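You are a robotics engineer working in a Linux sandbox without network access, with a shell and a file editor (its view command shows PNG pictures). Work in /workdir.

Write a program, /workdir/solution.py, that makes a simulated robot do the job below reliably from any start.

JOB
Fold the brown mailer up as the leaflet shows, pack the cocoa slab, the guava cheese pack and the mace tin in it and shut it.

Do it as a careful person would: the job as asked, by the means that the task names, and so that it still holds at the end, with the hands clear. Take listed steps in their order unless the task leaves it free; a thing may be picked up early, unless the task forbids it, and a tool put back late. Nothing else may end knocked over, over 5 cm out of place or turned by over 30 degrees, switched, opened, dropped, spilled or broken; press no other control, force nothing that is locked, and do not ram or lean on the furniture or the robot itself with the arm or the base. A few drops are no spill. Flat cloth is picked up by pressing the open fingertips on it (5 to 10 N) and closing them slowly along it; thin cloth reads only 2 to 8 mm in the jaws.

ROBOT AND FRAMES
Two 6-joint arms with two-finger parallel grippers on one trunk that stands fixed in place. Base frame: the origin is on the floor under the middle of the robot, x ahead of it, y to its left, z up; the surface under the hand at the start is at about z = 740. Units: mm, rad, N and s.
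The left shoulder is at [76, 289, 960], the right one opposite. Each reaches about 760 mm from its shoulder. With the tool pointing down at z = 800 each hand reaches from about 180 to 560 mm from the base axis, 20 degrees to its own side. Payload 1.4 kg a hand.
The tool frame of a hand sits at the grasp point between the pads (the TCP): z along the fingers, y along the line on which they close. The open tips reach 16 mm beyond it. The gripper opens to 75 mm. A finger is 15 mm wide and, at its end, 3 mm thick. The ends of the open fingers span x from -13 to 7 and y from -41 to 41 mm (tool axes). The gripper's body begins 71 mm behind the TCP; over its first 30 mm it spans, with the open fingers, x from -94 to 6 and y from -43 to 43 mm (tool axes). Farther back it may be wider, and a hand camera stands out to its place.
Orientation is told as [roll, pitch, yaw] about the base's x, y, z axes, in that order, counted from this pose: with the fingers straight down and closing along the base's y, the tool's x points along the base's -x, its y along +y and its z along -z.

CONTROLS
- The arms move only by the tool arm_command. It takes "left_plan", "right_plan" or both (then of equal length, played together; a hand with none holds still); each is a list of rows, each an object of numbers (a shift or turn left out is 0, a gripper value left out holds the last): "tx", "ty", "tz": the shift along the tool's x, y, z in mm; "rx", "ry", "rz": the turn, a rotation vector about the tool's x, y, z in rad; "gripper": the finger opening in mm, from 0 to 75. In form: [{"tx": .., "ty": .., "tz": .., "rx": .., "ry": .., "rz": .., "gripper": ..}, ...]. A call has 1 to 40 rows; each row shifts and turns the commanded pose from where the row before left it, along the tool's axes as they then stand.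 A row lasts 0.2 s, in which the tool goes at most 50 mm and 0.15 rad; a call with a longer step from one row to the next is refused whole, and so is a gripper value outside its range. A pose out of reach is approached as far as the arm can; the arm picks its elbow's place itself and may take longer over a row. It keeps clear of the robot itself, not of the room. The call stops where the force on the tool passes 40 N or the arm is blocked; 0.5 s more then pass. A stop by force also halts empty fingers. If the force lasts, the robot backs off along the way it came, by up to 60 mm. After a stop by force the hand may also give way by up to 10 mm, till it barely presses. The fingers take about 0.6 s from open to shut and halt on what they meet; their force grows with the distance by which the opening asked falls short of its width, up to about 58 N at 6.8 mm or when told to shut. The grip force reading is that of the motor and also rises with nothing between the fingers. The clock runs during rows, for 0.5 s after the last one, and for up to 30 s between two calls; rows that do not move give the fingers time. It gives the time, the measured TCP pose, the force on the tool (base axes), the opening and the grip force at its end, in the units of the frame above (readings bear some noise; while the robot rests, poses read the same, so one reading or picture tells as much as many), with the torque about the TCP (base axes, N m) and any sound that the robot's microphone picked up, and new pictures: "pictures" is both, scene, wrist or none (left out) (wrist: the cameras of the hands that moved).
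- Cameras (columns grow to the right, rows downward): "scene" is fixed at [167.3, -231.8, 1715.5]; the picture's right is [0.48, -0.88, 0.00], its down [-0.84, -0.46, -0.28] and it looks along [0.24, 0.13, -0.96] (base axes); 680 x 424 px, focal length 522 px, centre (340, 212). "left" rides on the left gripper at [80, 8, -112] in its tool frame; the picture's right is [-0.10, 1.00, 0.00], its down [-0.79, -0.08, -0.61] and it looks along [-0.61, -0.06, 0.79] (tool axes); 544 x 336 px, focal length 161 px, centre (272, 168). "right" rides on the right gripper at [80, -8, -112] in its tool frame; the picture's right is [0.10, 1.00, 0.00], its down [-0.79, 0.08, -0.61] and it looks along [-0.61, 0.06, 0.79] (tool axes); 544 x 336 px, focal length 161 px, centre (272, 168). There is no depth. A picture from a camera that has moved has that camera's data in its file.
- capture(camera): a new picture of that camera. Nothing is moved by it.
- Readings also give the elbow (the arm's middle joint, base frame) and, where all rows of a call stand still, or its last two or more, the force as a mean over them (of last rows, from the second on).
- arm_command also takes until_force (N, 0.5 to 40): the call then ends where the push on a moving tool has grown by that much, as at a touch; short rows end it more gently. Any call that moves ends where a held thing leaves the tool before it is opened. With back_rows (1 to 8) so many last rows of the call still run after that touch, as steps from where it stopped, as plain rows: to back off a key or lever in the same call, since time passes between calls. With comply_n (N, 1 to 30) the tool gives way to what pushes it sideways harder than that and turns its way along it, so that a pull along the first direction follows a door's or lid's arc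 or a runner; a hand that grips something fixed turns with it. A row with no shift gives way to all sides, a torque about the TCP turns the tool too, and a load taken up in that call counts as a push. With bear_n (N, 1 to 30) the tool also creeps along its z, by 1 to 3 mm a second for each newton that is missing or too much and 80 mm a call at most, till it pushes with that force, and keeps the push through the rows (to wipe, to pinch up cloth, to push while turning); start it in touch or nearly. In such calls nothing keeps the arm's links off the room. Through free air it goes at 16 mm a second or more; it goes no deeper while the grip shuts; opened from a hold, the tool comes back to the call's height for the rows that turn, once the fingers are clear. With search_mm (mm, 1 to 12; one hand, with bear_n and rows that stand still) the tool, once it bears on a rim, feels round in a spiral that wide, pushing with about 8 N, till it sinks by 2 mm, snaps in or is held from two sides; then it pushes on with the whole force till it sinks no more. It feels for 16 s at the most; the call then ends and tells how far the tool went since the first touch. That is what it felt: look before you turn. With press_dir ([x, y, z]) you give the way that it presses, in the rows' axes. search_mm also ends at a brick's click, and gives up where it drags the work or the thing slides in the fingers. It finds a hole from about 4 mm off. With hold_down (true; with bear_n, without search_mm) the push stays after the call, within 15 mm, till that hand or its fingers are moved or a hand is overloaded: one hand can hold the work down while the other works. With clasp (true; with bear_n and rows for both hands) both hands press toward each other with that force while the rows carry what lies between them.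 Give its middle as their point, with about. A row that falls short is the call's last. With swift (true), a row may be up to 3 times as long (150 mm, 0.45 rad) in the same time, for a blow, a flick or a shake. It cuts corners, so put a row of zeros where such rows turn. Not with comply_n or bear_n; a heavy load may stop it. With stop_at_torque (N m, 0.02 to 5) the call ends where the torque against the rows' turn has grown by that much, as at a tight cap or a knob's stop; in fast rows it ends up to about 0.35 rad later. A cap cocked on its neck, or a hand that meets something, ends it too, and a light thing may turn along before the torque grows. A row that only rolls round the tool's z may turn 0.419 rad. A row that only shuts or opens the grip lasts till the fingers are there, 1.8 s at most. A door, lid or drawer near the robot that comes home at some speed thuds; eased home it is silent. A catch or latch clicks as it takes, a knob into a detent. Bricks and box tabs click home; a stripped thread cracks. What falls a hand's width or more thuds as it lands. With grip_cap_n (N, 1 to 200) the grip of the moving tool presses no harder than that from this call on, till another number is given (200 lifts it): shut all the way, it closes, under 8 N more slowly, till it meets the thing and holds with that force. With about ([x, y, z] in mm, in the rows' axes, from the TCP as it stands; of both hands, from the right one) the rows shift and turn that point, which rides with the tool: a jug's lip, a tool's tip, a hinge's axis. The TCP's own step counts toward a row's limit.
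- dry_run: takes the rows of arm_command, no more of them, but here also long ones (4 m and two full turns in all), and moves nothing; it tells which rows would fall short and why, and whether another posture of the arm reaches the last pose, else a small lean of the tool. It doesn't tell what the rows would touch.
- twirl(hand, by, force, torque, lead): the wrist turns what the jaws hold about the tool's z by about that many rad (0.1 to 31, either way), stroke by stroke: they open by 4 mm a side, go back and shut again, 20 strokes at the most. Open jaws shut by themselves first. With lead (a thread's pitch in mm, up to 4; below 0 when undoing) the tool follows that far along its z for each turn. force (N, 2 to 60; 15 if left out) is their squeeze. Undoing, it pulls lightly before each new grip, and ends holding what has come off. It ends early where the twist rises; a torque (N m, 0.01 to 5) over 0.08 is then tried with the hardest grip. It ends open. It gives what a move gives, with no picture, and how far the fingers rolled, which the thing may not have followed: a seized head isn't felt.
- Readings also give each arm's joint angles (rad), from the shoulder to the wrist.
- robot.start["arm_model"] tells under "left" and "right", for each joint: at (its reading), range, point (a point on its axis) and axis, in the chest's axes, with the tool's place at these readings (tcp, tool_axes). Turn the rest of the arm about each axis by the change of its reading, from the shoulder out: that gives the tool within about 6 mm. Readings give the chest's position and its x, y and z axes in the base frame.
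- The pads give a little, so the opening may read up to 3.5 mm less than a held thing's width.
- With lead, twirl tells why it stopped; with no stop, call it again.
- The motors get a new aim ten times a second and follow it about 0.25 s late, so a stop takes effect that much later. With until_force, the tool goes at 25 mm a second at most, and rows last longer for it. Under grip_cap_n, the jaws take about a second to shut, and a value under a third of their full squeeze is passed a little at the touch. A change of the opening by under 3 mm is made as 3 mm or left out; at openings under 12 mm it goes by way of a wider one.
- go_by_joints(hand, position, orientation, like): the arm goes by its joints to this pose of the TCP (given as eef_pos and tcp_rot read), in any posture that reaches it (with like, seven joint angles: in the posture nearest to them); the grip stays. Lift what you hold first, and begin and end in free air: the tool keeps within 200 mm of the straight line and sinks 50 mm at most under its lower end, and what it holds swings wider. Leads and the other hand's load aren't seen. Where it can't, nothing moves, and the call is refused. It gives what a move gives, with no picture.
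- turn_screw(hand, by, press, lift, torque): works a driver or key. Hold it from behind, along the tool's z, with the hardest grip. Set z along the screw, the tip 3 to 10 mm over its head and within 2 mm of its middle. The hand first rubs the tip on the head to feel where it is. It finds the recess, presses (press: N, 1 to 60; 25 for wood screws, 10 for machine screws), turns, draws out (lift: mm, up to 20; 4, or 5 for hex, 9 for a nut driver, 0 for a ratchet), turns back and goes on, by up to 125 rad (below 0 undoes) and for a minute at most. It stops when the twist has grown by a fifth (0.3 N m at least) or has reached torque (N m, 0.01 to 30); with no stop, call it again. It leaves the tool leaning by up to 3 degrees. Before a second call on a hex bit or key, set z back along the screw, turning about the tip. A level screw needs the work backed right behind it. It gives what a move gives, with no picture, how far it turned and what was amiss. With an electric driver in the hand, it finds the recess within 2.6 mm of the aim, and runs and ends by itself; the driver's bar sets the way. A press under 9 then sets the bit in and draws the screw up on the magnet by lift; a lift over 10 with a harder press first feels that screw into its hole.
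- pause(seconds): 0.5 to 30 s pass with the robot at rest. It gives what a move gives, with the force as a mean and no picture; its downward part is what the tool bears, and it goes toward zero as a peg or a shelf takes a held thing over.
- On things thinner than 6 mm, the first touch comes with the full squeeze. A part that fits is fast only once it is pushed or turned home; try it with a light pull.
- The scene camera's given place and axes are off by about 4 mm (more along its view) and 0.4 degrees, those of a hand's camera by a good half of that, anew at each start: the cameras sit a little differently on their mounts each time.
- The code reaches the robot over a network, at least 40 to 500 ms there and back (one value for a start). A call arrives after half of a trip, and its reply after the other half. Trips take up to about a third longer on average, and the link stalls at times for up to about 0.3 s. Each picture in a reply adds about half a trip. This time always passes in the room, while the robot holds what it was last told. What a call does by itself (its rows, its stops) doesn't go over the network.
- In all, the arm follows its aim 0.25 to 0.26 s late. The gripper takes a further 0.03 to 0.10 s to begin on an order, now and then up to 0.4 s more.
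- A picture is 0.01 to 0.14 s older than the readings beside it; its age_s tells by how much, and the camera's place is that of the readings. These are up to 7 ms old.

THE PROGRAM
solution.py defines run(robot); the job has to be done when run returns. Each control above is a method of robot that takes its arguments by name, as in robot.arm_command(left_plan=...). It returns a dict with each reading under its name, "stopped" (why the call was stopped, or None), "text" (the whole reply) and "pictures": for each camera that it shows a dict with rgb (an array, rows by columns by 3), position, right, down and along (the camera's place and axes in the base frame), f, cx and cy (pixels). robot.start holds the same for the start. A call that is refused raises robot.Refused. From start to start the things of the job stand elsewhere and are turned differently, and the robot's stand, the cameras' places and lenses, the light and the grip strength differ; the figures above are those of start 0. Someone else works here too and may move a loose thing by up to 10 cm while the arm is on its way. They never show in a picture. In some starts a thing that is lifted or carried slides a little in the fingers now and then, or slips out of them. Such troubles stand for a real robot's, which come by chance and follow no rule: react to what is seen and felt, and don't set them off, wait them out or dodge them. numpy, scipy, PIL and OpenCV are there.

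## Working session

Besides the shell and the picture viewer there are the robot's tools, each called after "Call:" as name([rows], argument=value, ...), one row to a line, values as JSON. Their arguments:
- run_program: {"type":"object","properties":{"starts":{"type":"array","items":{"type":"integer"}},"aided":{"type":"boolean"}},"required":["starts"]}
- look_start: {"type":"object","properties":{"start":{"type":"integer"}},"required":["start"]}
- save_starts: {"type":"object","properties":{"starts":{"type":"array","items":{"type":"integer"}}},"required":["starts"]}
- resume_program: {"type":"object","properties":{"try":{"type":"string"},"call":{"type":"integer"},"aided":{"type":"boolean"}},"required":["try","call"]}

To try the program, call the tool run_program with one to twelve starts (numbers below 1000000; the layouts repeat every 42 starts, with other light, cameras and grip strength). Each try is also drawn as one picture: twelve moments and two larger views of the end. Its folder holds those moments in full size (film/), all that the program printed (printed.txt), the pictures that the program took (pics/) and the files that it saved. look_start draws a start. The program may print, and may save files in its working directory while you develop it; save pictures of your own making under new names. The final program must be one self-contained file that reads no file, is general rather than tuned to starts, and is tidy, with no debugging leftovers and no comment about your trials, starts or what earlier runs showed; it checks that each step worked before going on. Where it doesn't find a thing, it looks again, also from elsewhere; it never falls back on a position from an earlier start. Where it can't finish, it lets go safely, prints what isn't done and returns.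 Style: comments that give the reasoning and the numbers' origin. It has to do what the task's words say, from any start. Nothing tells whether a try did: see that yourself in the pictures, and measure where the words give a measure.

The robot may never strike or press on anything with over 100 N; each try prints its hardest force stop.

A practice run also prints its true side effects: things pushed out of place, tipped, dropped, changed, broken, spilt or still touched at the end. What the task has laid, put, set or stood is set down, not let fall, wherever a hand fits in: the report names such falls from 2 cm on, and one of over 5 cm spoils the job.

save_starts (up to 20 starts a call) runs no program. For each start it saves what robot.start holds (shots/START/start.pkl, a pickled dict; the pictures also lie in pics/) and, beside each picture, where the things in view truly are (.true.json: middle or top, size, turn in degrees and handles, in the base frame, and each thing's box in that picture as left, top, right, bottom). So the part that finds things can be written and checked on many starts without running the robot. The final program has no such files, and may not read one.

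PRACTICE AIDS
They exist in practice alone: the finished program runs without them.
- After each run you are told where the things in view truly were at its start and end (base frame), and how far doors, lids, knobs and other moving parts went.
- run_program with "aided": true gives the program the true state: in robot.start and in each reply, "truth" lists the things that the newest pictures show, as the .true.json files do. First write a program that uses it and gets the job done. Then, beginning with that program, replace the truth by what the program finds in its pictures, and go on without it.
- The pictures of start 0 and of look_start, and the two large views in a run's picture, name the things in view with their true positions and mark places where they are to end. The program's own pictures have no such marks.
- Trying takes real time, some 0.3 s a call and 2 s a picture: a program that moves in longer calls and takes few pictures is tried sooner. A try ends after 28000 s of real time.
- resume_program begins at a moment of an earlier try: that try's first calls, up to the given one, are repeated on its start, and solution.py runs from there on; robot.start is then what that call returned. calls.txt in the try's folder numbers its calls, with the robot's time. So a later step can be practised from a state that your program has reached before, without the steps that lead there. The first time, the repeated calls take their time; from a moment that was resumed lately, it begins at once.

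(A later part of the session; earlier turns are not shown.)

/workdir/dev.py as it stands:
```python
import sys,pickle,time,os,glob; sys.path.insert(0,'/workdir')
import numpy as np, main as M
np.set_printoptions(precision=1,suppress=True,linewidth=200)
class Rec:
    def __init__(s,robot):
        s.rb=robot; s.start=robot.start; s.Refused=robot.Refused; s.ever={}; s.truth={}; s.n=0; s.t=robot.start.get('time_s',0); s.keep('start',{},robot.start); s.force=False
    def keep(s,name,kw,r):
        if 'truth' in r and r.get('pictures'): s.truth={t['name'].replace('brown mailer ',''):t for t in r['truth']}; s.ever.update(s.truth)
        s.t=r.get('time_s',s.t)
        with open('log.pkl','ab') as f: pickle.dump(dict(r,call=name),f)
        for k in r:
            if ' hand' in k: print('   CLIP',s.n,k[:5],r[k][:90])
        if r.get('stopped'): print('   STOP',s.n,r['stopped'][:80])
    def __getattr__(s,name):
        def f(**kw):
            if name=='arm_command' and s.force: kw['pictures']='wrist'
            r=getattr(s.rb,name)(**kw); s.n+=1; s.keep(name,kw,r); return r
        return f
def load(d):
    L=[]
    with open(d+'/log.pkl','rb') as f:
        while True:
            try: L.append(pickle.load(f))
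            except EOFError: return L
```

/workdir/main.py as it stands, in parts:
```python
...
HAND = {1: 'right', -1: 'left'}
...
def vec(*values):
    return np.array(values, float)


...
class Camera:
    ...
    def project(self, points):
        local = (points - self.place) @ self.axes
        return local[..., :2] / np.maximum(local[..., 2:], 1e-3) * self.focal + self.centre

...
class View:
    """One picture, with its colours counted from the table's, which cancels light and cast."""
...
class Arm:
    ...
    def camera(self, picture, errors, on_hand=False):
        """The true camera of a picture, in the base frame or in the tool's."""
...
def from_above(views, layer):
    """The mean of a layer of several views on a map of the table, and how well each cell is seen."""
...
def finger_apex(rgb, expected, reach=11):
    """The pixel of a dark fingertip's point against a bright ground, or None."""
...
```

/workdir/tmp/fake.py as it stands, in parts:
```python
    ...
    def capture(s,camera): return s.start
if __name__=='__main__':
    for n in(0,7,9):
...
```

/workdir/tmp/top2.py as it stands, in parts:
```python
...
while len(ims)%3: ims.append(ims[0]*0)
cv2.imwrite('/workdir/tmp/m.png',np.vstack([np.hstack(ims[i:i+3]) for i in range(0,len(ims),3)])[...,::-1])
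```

```bash
cd /workdir
cat > tmp/ortho.py <<'E'
import sys,glob; sys.path.insert(0,'/workdir')
from main import *
import pickle
def views(d,key='shots2'):
    S=pickle.load(open(d+'/s.pkl','rb')); V=[]
    for s,p,q in S[key]:
        a=S['arms'][s]; a.joints=q; V.append(View(p['rgb'],a.camera(p,a.errors),np.median(S['tints'][s],0)))
    return S,V
if __name__=='__main__':
    ims=[]
    for d in sorted(glob.glob(f'/workdir/runs/{sys.argv[1]}_*')):
        S,V=views(d); im=np.dstack([from_above(V,lambda v:v.rgb[...,k])[0] for k in range(3)]).clip(0,255).astype('u1')[::-1,::-1]; im=cv2.resize(im,None,fx=2,fy=2)
        for y in(-450,0,450): im[::4,int((720-y)/3)]=(0,255,255)
        for x in(250,600): im[int((860-x)/3),::4]=(0,255,255)
        cv2.putText(im,d.split('start')[1],(3,18),0,.6,(255,255,0),2); ims.append(im)
    while len(ims)%3: ims.append(ims[0]*0)
    cv2.imwrite('/workdir/tmp/m.png',np.vstack([np.hstack(ims[i:i+3]) for i in range(0,len(ims),3)])[...,::-1])
E
python3 tmp/ortho.py 073; python3 - <<'E'
import sys,glob,pickle; sys.path.insert(0,'/workdir')
from dev import *
from main import *
for d in sorted(glob.glob('runs/073_*')):
    S=pickle.load(open(d+'/s.pkl','rb')); L=load(d)
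    for s,h in HAND.items():
        a=S['arms'][s]; o=[]; g=75
        for r in L:
            g=r.get(h+'_finger_gap',g); p=(r.get('pictures') or {}).get(h)
            if p is None: continue
            for k in((-1,1) if g>20 else (0,)):
                e=a.camera(p,a.errors*0,True).project(vec(6,k*(g/2+1.7),16)); f=finger_apex(p['rgb'],e)
                o.append('-' if f is None else f'{f[0]-e[0]:.1f},{f[1]-e[1]:.1f}')
        print(d[14:],h[0],(a.mount_told-vec(80,-8*s,-112)),a.errors[9:12],' '.join(o[:11]))
E
```

```text
11 r [-0.5  1.   1. ] [ 0.5 -0.3 -0.9] 1.0,0.0 -0.3,-0.0 0.4,-0.2 0.3,-0.2 0.3,-0.2 0.4,-0.4 0.3,-0.2 - 0.2,-0.2 0.4,-0.4 0.3,-0.4
11 l [-1.8  0.4  0.8] [-0.1 -0.5  0.2] 0.4,0.1 1.4,-0.2 0.8,-0.1 0.8,-0.1 0.8,-0.4 0.8,-0.6 0.9,-0.1 0.8,-0.1 0.8,-0.1 0.8,-0.6 0.8,-0.4
12 r [-0.1  1.1  1.4] [-5.1  1.2  6.7] -3.6,-1.8 1.6,-1.4 -1.0,-1.3 -0.9,-1.6 -1.0,-1.6 -1.0,-1.8 -1.0,-1.6 -1.0,-1.6 -1.0,-1.3 -1.0,-1.6 -1.1,-2.3
12 l [-1.7  0.5  1.1] [ 0.6 -0.   2. ] 0.2,2.1 0.4,2.3 0.2,2.2 0.3,2.2 0.3,1.9 0.2,1.9 0.2,1.9 0.2,2.2 0.2,2.2 0.3,1.9 0.2,1.9
33 r [-0.4  0.9  1.1] [0.1 1.  1.4] -1.6,0.5 -0.2,0.9 -0.9,0.7 -0.8,0.7 -0.9,0.7 -0.9,0.5 -0.8,0.7 -0.9,0.7 -0.7,0.7 -1.0,0.7 -0.8,0.7
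33 l [-1.9  0.5  1. ] [ 0.4 -1.4  0.1] 1.9,0.3 2.4,0.6 2.1,0.4 2.1,0.2 2.2,0.4 2.2,0.2 2.1,0.2 2.2,0.7 - 2.2,0.2 2.2,0.4
34 r [-0.3  1.3  1. ] [-0.2  0.4  0.3] -0.8,0.2 -0.4,0.1 -0.5,0.0 -0.6,0.0 -0.5,0.0 -0.5,0.0 -0.5,0.0 -0.5,0.0 -0.5,0.3 -0.6,0.0 -0.5,0.0
34 l [-2.2  0.7  1.1] [ 0.3 -1.8  0.2] 2.2,0.2 2.0,0.2 2.1,0.0 2.1,0.0 2.1,0.0 2.1,0.0 2.1,0.0 2.1,0.3 2.2,0.3 2.2,-0.2 2.1,0.0
7 r [-0.3  1.4  1.4] [-2.3  1.   3.2] -3.4,-0.5 0.2,-0.2 -1.4,-0.5 -1.4,-0.3 -1.4,-0.5 -1.4,-0.5 -1.4,-0.5 -1.4,-0.5 -0.4,-3.5 -1.4,-0.5 -1.4,-0.5
7 l [-1.6  0.4  1.2] [-1.5  0.6 -2.6] -0.6,-2.0 - -0.5,-2.5 -0.5,-2.5 -0.6,-2.5 -0.4,-2.5 -0.6,-2.5 -0.7,-2.5 - -0.6,-2.5 -0.6,-2.2
9 r [-0.4  0.7  1.2] [-0.8  2.4  0.9] -3.5,-0.7 -1.8,-0.8 -2.7,-0.7 -2.6,-0.7 -2.7,-0.7 -2.7,-0.7 -2.7,-0.7 -2.7,-0.7 -2.7,-0.7 -2.7,-0.7 -2.7,-0.7
9 l [-1.9  0.3  0.8] [ 0.1  2.3 -1.7] -2.7,-0.6 -3.2,-0.5 -2.9,-0.5 -2.9,-0.5 -3.0,-0.5 -2.9,-0.5 -3.0,-0.5 -3.0,-0.2 -2.8,-0.5 -3.0,-0.5 -3.0,-0.5
```

View /workdir/tmp/m.png

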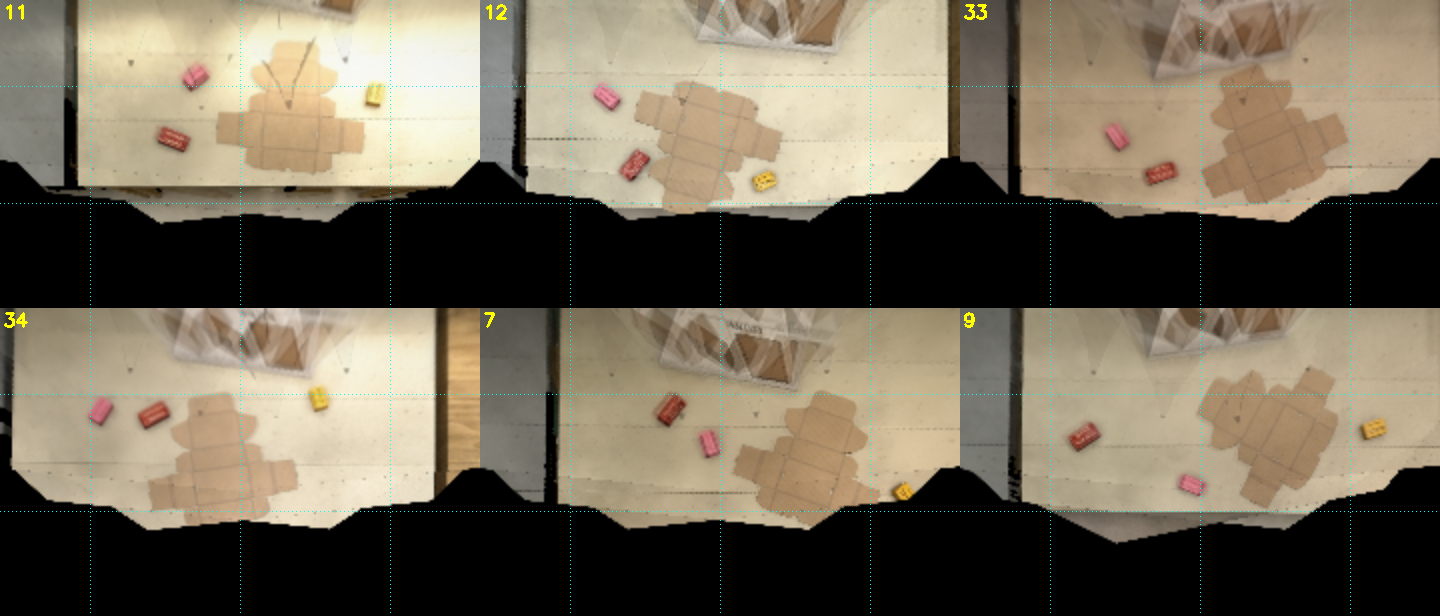

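```bash
cd /workdir && wc -l src/*.py *.py && cat mk.sh
```

```text
# NOTES (survive compaction)
Leaflet: 1 blank; 2 front+back wall up; 3 ears in; 4 outer walls up; 5 inner walls rolled over (tabs in slots); 6 wings+tuck flap folded; 7 shut (flap inside front wall).
Mailer frame (u,v), truth yaw = angle of u; v toward lid. base u+-83.3, v+-51.5, t~3, table z=740. Same size in all 42 layouts; any yaw; centre x 238..496, y -290..107.
 front wall hinge v=-51.5 (65 high, u+-79.8, thumb notch); back wall v=51.5..116.5; ears hinge u=+-79.8; outer wall hinge +-83.3, top 148.3, inner 155..~218; lid 116.5..216; wings hinge +-72; tuck flap hinge 216.
 items 16 thick: cocoa 85x45 (dark red), guava 70x42 (pink) on left; mace 62x44 (yellow) on right.
Scene cam blocked by plant: fully in layout 12; partly 6,8,16,25. Glare in 11,39,21,33,41. shots/N has start pics for N=0..41. tmp/mont.py OUT COLS SCALE files = montage
    73 src/10_base.py
   125 src/20_model.py
   208 src/30_vision.py
   228 src/40_arm.py
   139 src/50_motion.py
   175 src/60_watch.py
     0 src/99_run.py
    54 arm.py
    24 dev.py
   119 ex.py
    95 f2.py
   109 f3.py
   132 fold.py
    47 geo.py
    90 lib.py
   948 main.py
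    43 opt.py
    13 solution.py
   121 vis.py
  2743 total
#!/bin/bash
cd /workdir; cat src/*.py > main.py
```

```bash
cd /workdir && cat src/10_base.py src/20_model.py src/30_vision.py
```

```text
"""Fold the die-cut mailer, pack the three goods and shut it.

The two hand cameras do all the seeing: a jointed model of the blank is fitted to their
pictures, which gives its place, the angle of every crease and the errors of the arms.
Card springs back, so each crease is folded well past its mark, looked at and corrected.

Units are mm, N and s; creases and tool attitudes are in degrees.  The mailer's own frame
has its origin on the table under the floor's middle, u to the right, v toward the lid and
z up.  Moves are written for the right hand (side +1) and mirrored for the left (side -1).
"""
from collections import namedtuple
from dataclasses import dataclass, field, replace

import cv2
import numpy as np
from scipy.optimize import least_squares
from scipy.spatial.transform import Rotation

DEG = np.pi / 180
TABLE = 740.0
HAND = {1: 'right', -1: 'left'}


class Failed(Exception):
    """A step that cannot be completed."""


def vec(*values):
    return np.array(values, float)


EX, EY, UP = np.eye(3)


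def unit(v):
    return np.asarray(v, float) / np.linalg.norm(v)


def cos(degrees):
    return np.cos(degrees * DEG)


def sin(degrees):
    return np.sin(degrees * DEG)


def wrap(degrees):
    return (degrees + 180) % 360 - 180


def skew(v):
    return np.array([[0, -v[2], v[1]], [v[2], 0, -v[0]], [-v[1], v[0], 0]])


def rot(rotvec):
    angle = np.sqrt(np.dot(rotvec, rotvec)) + 1e-12
    k = skew(np.asarray(rotvec) / angle)
    return np.eye(3) + np.sin(angle) * k + (1 - np.cos(angle)) * k @ k


def turn(axis, degrees):
    return rot(np.asarray(axis) * degrees * DEG)


def log_rot(matrix):
    return Rotation.from_matrix(matrix).as_rotvec()


def nearest_rotation(matrix):
    u, _, v = np.linalg.svd(matrix)
    return u @ v


# ---------------------------------------------------------------- the mailer

# The die-cut's outline, measured from pictures of the flat blank.  Panels of the right half
# end in '+', those of the left in '-'.  A crease's angle is 0 when flat and 90 when home.
CARD = 2.8
FLOOR_U, FLOOR_V = 83.3, 51.5       # half sizes of the floor
WALL, LID, FLAP = 65.0, 99.5, 58.7  # from each panel's crease to its far edge
EAR_U, WING_U = 79.8, 72.0          # creases of the ears and of the lid's wings
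RIM = WALL + CARD / 2               # height of the box


def die_cut():
    """name: (parent, point on the crease, its axis, outline anticlockwise)"""
    def flip(points):
        return [(-u, v) for u, v in points][::-1]

    def both(points):
        return points + flip(points)

    panels = {
        'floor': (None, (0, 0), (1, 0), both([(83.3, -51.5), (83.3, 51.5)])),
        'front': ('floor', (0, -51.5), (-1, 0),
                  both([(.1, -106.5), (7.5, -109.5), (11, -117.5), (79.8, -117.5), (79.8, -51.5)])),
        'back': ('floor', (0, 51.5), (1, 0), both([(79.8, 51.5), (79.8, 116.5)])),
        'lid': ('back', (0, 116.5), (1, 0), both([(72, 116.5), (72, 216)])),
        'flap': ('lid', (0, 216), (1, 0), both([(68.5, 216), (68.5, 256), (63.5, 268), (53, 274.7)])),
    }
    ear = [(79.8, 55), (127.7, 55.5), (127.7, 99.5), (100, 114), (79.8, 114.5)]
    half = [
        ('front ear', 'front', 79.8, [(u, -v) for u, v in ear][::-1]),
        ('back ear', 'back', 79.8, ear),
        ('outer', 'floor', 83.3, [(83.3, -53), (148.3, -53), (148.3, 53), (83.3, 53)]),
        ('top', 'outer', 148.3, [(148.3, -49), (155, -49), (155, 49), (148.3, 49)]),
        ('inner', 'top', 155, [(155, -49), (219, -45), (219, 45), (155, 49)]),
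        ('wing', 'lid', 72, [(72, 118), (90, 124), (105, 134), (118, 147), (128, 160),
                             (128, 190.3), (72, 207.5)]),
    ]
    for side, mark in (1, '+'), (-1, '-'):
        for name, parent, u, outline in half:
            panels[name + mark] = (parent if parent in panels else parent + mark, (u * side, 0),
                                   (0, -side), outline if side > 0 else flip(outline))
    return panels


def sided(name, side):
    return name + ('+' if side > 0 else '-')


def panel_map():
    """The number of the panel at each mm of the flat blank, -1 beside it."""
    grid = np.full((512, 512), -1, np.int16)
    for k, (*_, outline) in enumerate(PANELS.values()):
        cv2.fillPoly(grid, [np.rint((np.array(outline) + MAP_ORIGIN) * 8).astype(int)], k, shift=3)
    return grid


def rim_samples():
    """Points every 6 mm along all panels' edges, their outward normals and their panels."""
    found = []
    for k, (*_, outline) in enumerate(PANELS.values()):
        for a, b in zip(np.array(outline), np.roll(outline, -1, 0)):
            length = np.linalg.norm(b - a)
            along = (b - a) / length
            found += [(*(a + along * t), 0, along[1], -along[0], 0, k)
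                      for t in np.linspace(3, length - 3, int(length // 6)) if length > 9]
    found = np.array(found)
    return found[:, :3], found[:, 3:6], found[:, 6].astype(int)


def carried_by(name):
    """The panels that move when this crease does."""
    return [name] + [n for child, p in PANELS.items() if p[0] == name for n in carried_by(child)]


PANELS = die_cut()
NAMES = list(PANELS)
MAP_ORIGIN = vec(256, 176)
PANEL_MAP = panel_map()
RIM_POINT, RIM_NORMAL, RIM_PANEL = rim_samples()
CARRIES = {name: np.isin(NAMES, carried_by(name)) for name in NAMES}


@dataclass(frozen=True)
class Mailer:
    """The mailer's frame in the base frame, and its creases."""
    origin: np.ndarray
    axes: np.ndarray
    angles: dict = field(default_factory=lambda: dict.fromkeys(NAMES, 0.0))

    @property
    def yaw(self):
        return np.arctan2(self.axes[1, 0], self.axes[0, 0]) / DEG

    def at(self, x, y, yaw):
        return replace(self, origin=vec(x, y, TABLE), axes=turn(UP, yaw))

    def level(self):
        return self.at(*self.origin[:2], self.yaw)

    def folded(self, angles):
        return replace(self, angles={**self.angles, **angles})

    def frames(self):
        """Rotation and shift of each panel from the flat drawing to the base frame."""
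        found = {'floor': (self.axes, self.origin + self.axes[:, 2] * CARD / 2)}
        for name in NAMES[1:]:
            parent, point, axis, _ = PANELS[name]
            fold, point = turn(vec(*axis, 0), self.angles[name]), vec(*point, 0)
            axes, shift = found[parent]
            found[name] = axes @ fold, shift + axes @ (point - fold @ point)
        return tuple(np.array(part) for part in zip(*found.values()))


def cast(frames, eye, rays):
    """The first panel that each ray meets (-1: none), and after how many ray lengths."""
    axes, shifts = frames
    start = np.einsum('ki,kij->kj', eye - shifts, axes)[:, None]
    along = rays @ axes
    reach = -start[..., 2] / (along[..., 2] + 1e-9)
    cell = np.clip(start[..., :2] + along[..., :2] * reach[..., None] + MAP_ORIGIN + .5, 0, 511).astype(int)
    hit = (PANEL_MAP[cell[..., 1], cell[..., 0]] == np.arange(len(axes))[:, None]) & (reach > 0)
    reach = np.where(hit, reach, np.inf)
    return np.where(hit.any(0), reach.argmin(0), -1), reach.min(0)


# ---------------------------------------------------------------- seeing the mailer

@dataclass(frozen=True)
class Camera:
    place: np.ndarray
    axes: np.ndarray
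    focal: float
    centre: np.ndarray

    def project(self, points):
        local = (points - self.place) @ self.axes
        return local[..., :2] / np.maximum(local[..., 2:], 1e-3) * self.focal + self.centre

    def rays(self, pixels):
        flat = (pixels - self.centre) / self.focal
        return np.concatenate([flat, np.ones_like(flat[..., :1])], -1) @ self.axes.T

    def on_plane(self, pixels, z):
        rays = self.rays(pixels)
        return self.place + rays * (z - self.place[2]) / np.minimum(rays[..., 2:], -1e-6)


def sample(image, pixels):
    """Interpolated values at a 2-D array of pixels; zeros outside the picture."""
    pixels = np.clip(pixels, -9, 9999).astype('f4')
    return cv2.remap(image, pixels[..., 0], pixels[..., 1], cv2.INTER_LINEAR)


def pixel_grid(rgb, step=1):
    return np.mgrid[:rgb.shape[0]:step, :rgb.shape[1]:step][::-1].transpose(1, 2, 0).astype(float)


def log_colours(rgb):
    """Per pixel: log green, log red/green, log blue/green."""
    logs = np.log(rgb.astype('f4') + 6)
    tint = cv2.GaussianBlur(logs[..., ::2] - logs[..., 1:2], (0, 0), .9)
    return np.dstack([cv2.GaussianBlur(logs[..., 1], (0, 0), .6), tint])


def table_colours(rgb, camera):
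    """Samples of the bare table, the brightest thing in the work area, without burnt-out ones."""
    spots = camera.on_plane(pixel_grid(rgb, 4), TABLE)
    inside = (abs(spots[..., 0] - 410) < 140) & (abs(spots[..., 1]) < 480) & (rgb[::4, ::4].max(-1) < 248)
    colours = log_colours(rgb)[::4, ::4][inside]
    return colours[colours[:, 0] >= np.percentile(colours[:, 0], 65)] if len(colours) else colours


class View:
    """One picture, with its colours counted from the table's, which cancels light and cast."""

    def __init__(self, rgb, camera, table_tint):
        self.rgb, self.camera = rgb, camera
        colours = log_colours(rgb)
        self.light = colours[..., 0] - np.percentile(colours[..., 0], 85)
        self.red, self.blue = (colours[..., 1:] - table_tint).transpose(2, 0, 1).astype('f4')
        # Card is 0.10 redder than the table (more in shade); the table itself varies by 0.03.
        card = np.clip((self.red - .025) / .05, 0, 1)
        # Dark and colourless is a gripper, which may hide card: no evidence either way.
        dark = ((self.light < -.95) & (abs(self.red) < .13)).astype('u1')
        dark = cv2.dilate(cv2.morphologyEx(dark, cv2.MORPH_OPEN, np.ones((5, 5))), np.ones((3, 3)))
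        self.known = (1 - dark).astype('f4')
        self.card = card * self.known
        self.layers = np.dstack([self.light, np.clip(self.red, -.1, .4), self.card, self.known]).astype('f4')


Edges = namedtuple('Edges', 'point panel pixel normal length outline')


def visible_edges(mailer, camera, use):
    """Edge points of the panels marked in use that the camera should see as a line."""
    frames = mailer.frames()
    chosen = use[RIM_PANEL]
    panel = RIM_PANEL[chosen]
    axes = frames[0][panel]
    point = np.einsum('nij,nj->ni', axes, RIM_POINT[chosen]) + frames[1][panel]
    out, face = np.einsum('nij,nj->ni', axes, RIM_NORMAL[chosen]), axes[:, :, 2]
    middle = camera.project(point)
    along = camera.project(point + np.cross(face, out)) - middle
    scale = np.linalg.norm(along, axis=1) + 1e-9
    normal = along[:, ::-1] * (1, -1) / scale[:, None]
    normal *= np.sign(((camera.project(point + out) - middle) * normal).sum(1))[:, None]
    front, _ = cast(frames, camera.place, point - 2 * out - camera.place)
    # Of the cut edge's two rims, the one further out in the picture is the panel's border.
    point = point + face * CARD / 2 * np.sign(((camera.project(point + face) - middle) * normal).sum(1))[:, None]
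    pixel, depth = camera.project(point), (point - camera.place) @ camera.axes[:, 2]
    beyond = camera.rays(pixel + normal * np.maximum(2, 4 * camera.focal / np.maximum(depth, 40))[:, None])
    behind, distance = cast(frames, camera.place, beyond)
    flush = (abs((frames[0][behind, :, 2] * face).sum(1)) > cos(30)) & (behind >= 0)
    hit = camera.place + beyond * np.minimum(distance, 1e4)[:, None]
    flush &= abs(((hit - point) * face).sum(1)) < 6
    keep = (front == panel) & ~flush & (depth > 40) & (abs(pixel - camera.centre) < camera.centre - 3).all(1)
    return Edges(point[keep], panel[keep], pixel[keep], normal[keep],
                 np.minimum(scale[keep] * 6, 4) / 4, behind[keep] < 0)


def edge_evidence(view, edges, reach):
    """Across each edge, for shifts of up to reach pixels: how much it looks like that edge
    (0 to 1), whether the place is in sight, and whether both sides are card."""
    offsets = np.arange(-reach - 4, reach + 5)[:, None]
    line = edges.pixel[:, None] + offsets * edges.normal[:, None]
    aside = (edges.normal[:, ::-1] * (1, -1))[:, None]
    profile = sum(sample(view.layers, line + k * aside) for k in (-1.2, 0, 1.2)) / 3
    windows = np.lib.stride_tricks.sliding_window_view(profile, 9, axis=1)
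    step = windows[:, :, :2] @ vec(0, -.15, -.3, -.55, 0, .55, .3, .15, 0)
    contrast = np.hypot(step[..., 0], 2.5 * step[..., 1])
    inside, outside = windows[:, :, 2, :3].mean(-1), windows[:, :, 2, 6:].mean(-1)
    known = windows[:, :, 3, 1:8].min(-1) > .5
    gate = np.where(edges.outline[:, None], np.clip(1.3 * (inside - outside), 0, 1), .8 * inside * outside)
    return known * gate * contrast / (contrast + .25), known, inside * outside


def agreement(view, mailer, use):
    """Above zero where the picture bears these panels out, below where it denies them."""
    edges = visible_edges(mailer, view.camera, use)
    if not len(edges.panel):
        return 0.0
    evidence, known, all_card = edge_evidence(view, edges, 2)
    best = (evidence * vec(.6, .9, 1, .9, .6)).max(1)
    expected = np.where(edges.outline, .25, .45 - .3 * all_card[:, 2])
    return float((edges.length * known[:, 2] * (best - expected)).sum())


def slide(view, mailer, use, span, swing, step):
    """The best place on a grid of shifts and turns: card inside the outline, none outside."""
    camera = view.camera
    edges = visible_edges(mailer, camera, use)
    point, pixel, normal = (part[edges.outline] for part in (edges.point, edges.pixel, edges.normal))
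    if len(point) < 10:
        return mailer
    thin = slice(None, None, 1 + len(point) // 120)
    depth = ((point - camera.place) @ camera.axes[:, 2])[thin, None]
    margin = normal[thin] * (.8 * step * camera.focal / depth + 1.5)
    probes = np.array([camera.place + camera.rays(pixel[thin] + k * margin) * depth for k in (-1, 1)])
    grid = np.arange(-span, span + 1, step)
    shifts = np.stack(np.meshgrid(grid, grid, [0]), -1).reshape(-1, 1, 3)
    signed = (2 * view.card - 1) * view.known * (view.red < .45)
    best = -np.inf, None, None
    for angle in np.arange(-swing, swing + .1, step * .45):
        inner, outer = (probes - mailer.origin) @ turn(UP, angle).T + mailer.origin
        score = (sample(signed, camera.project(inner + shifts))
                 - sample(signed, camera.project(outer + shifts))).mean(1)
        score -= .04 * ((shifts[:, 0] / span) ** 2).sum(1) + .04 * (angle / swing) ** 2
        if score.max() > best[0]:
            best = score.max(), shifts[score.argmax(), 0], angle
    return replace(mailer, origin=mailer.origin + best[1], axes=turn(UP, best[2]) @ mailer.axes)


Fit = namedtuple('Fit', 'mailer information matched share doubt')


def refine(view, mailer, use, loose, slack, reaches):
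    """Fit the mailer's pose and creases to the picture's edges by robust least squares.
    loose: the spread allowed to each crease; slack: that of its height (mm) and tilt."""
    camera, names = view.camera, list(loose)
    prior = 1 / np.r_[40, 40, slack[0], slack[1], slack[1], 15, [loose[n] for n in names]] ** 2
    total = np.zeros(len(prior))
    for reach in reaches:
        edges = visible_edges(mailer, camera, use)
        if len(edges.panel) < 12:
            return Fit(mailer, np.diag(prior)[:6, :6], 0, 0, loose)
        evidence, known, _ = edge_evidence(view, edges, reach + 1)
        offsets, rows = np.arange(-reach - 1, reach + 2), np.arange(len(evidence))
        peak = (evidence * np.exp(-.3 * (offsets / reach) ** 2))[:, 1:-1].argmax(1) + 1
        before, best, after = (evidence[rows, peak + k] for k in (-1, 0, 1))
        miss = offsets[peak] + np.clip(.5 * (before - after) / np.minimum(before - 2 * best + after, -1e-6), -1, 1)
        weight = edges.length * np.clip((best - .15) / .25, 0, 1) * np.where(edges.outline, 1, .4)
        # How each point moves across its edge in the picture, per mm or degree of each unknown.
        axes, shifts = mailer.frames()
        moves = [np.broadcast_to(a, edges.point.shape) for a in np.eye(3)]
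        moves += [np.cross(a * DEG, edges.point - mailer.origin) for a in np.eye(3)]
        for name in names:
            k, (_, point, axis, _) = NAMES.index(name), PANELS[name]
            arm = edges.point - shifts[k] - axes[k] @ vec(*point, 0)
            moves.append(np.cross(axes[k] @ vec(*axis, 0) * DEG, arm) * CARRIES[name][edges.panel, None])
        slopes = ((camera.project(edges.point + .1 * np.array(moves)) - edges.pixel) * edges.normal).sum(-1).T / .1
        change = np.zeros(len(prior))
        for spread in np.maximum(.8, .6 * reach * .75 ** np.arange(5)):
            trust = weight / (1 + ((miss - slopes @ change) / (1.5 * spread)) ** 2) ** 2 / spread ** 2
            # Neighbouring points share their errors, so eight of them count as one.
            information = slopes.T @ (slopes * trust[:, None]) / 8 + np.diag(prior)
            change = np.linalg.solve(information, slopes.T @ (trust * miss) / 8 - prior * total)
        total += change
        mailer = Mailer(mailer.origin + change[:3], rot(change[3:6] * DEG) @ mailer.axes, mailer.angles)
        mailer = mailer.folded({n: mailer.angles[n] + c for n, c in zip(names, change[6:])})
    matched = (edges.length * edges.outline * (best > .2) * (abs(miss - slopes @ change) < 1.5)).sum()
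    possible = (edges.length * edges.outline * known[:, reach + 1]).sum()
    doubt = dict(zip(names, np.sqrt(np.diag(np.linalg.inv(information)))[6:]))
    return Fit(mailer, information[:6, :6], matched, matched / max(possible, 1), doubt)


def track(view, mailer, loose, ranges, span=24, slack=(2.5, .6)):
    """Find the mailer near where it was.  ranges: {crease: (low, high)} of those just worked."""
    use = ~np.any([CARRIES[n] for n in ranges] + [np.zeros(len(NAMES), bool)], 0)
    steady = {n: s for n, s in loose.items() if use[NAMES.index(n)]}
    if span > 40:
        mailer = slide(view, mailer, use, span, 36, 10)
    mailer = slide(view, mailer, use, 24, 9, 4)
    fit = refine(view, mailer, use, steady, slack, (8, 5, 3))
    mailer = fit.mailer
    for name in sorted(ranges, key=NAMES.index):
        later = [CARRIES[n] for n in ranges if n != name and CARRIES[name][NAMES.index(n)]]
        moving = CARRIES[name] & ~np.any(later + [~CARRIES[name]], 0)
        trials = np.arange(*ranges[name], 1.5 if name in ('back', 'lid') else 3)
        scores = [agreement(view, mailer.folded({name: a}), moving | use) for a in trials]
        mailer = mailer.folded({name: trials[np.argmax(scores)]})
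    return refine(view, mailer, np.ones(len(NAMES), bool), {**loose, **dict.fromkeys(ranges, 12)}, slack, (4, 3, 2))
```

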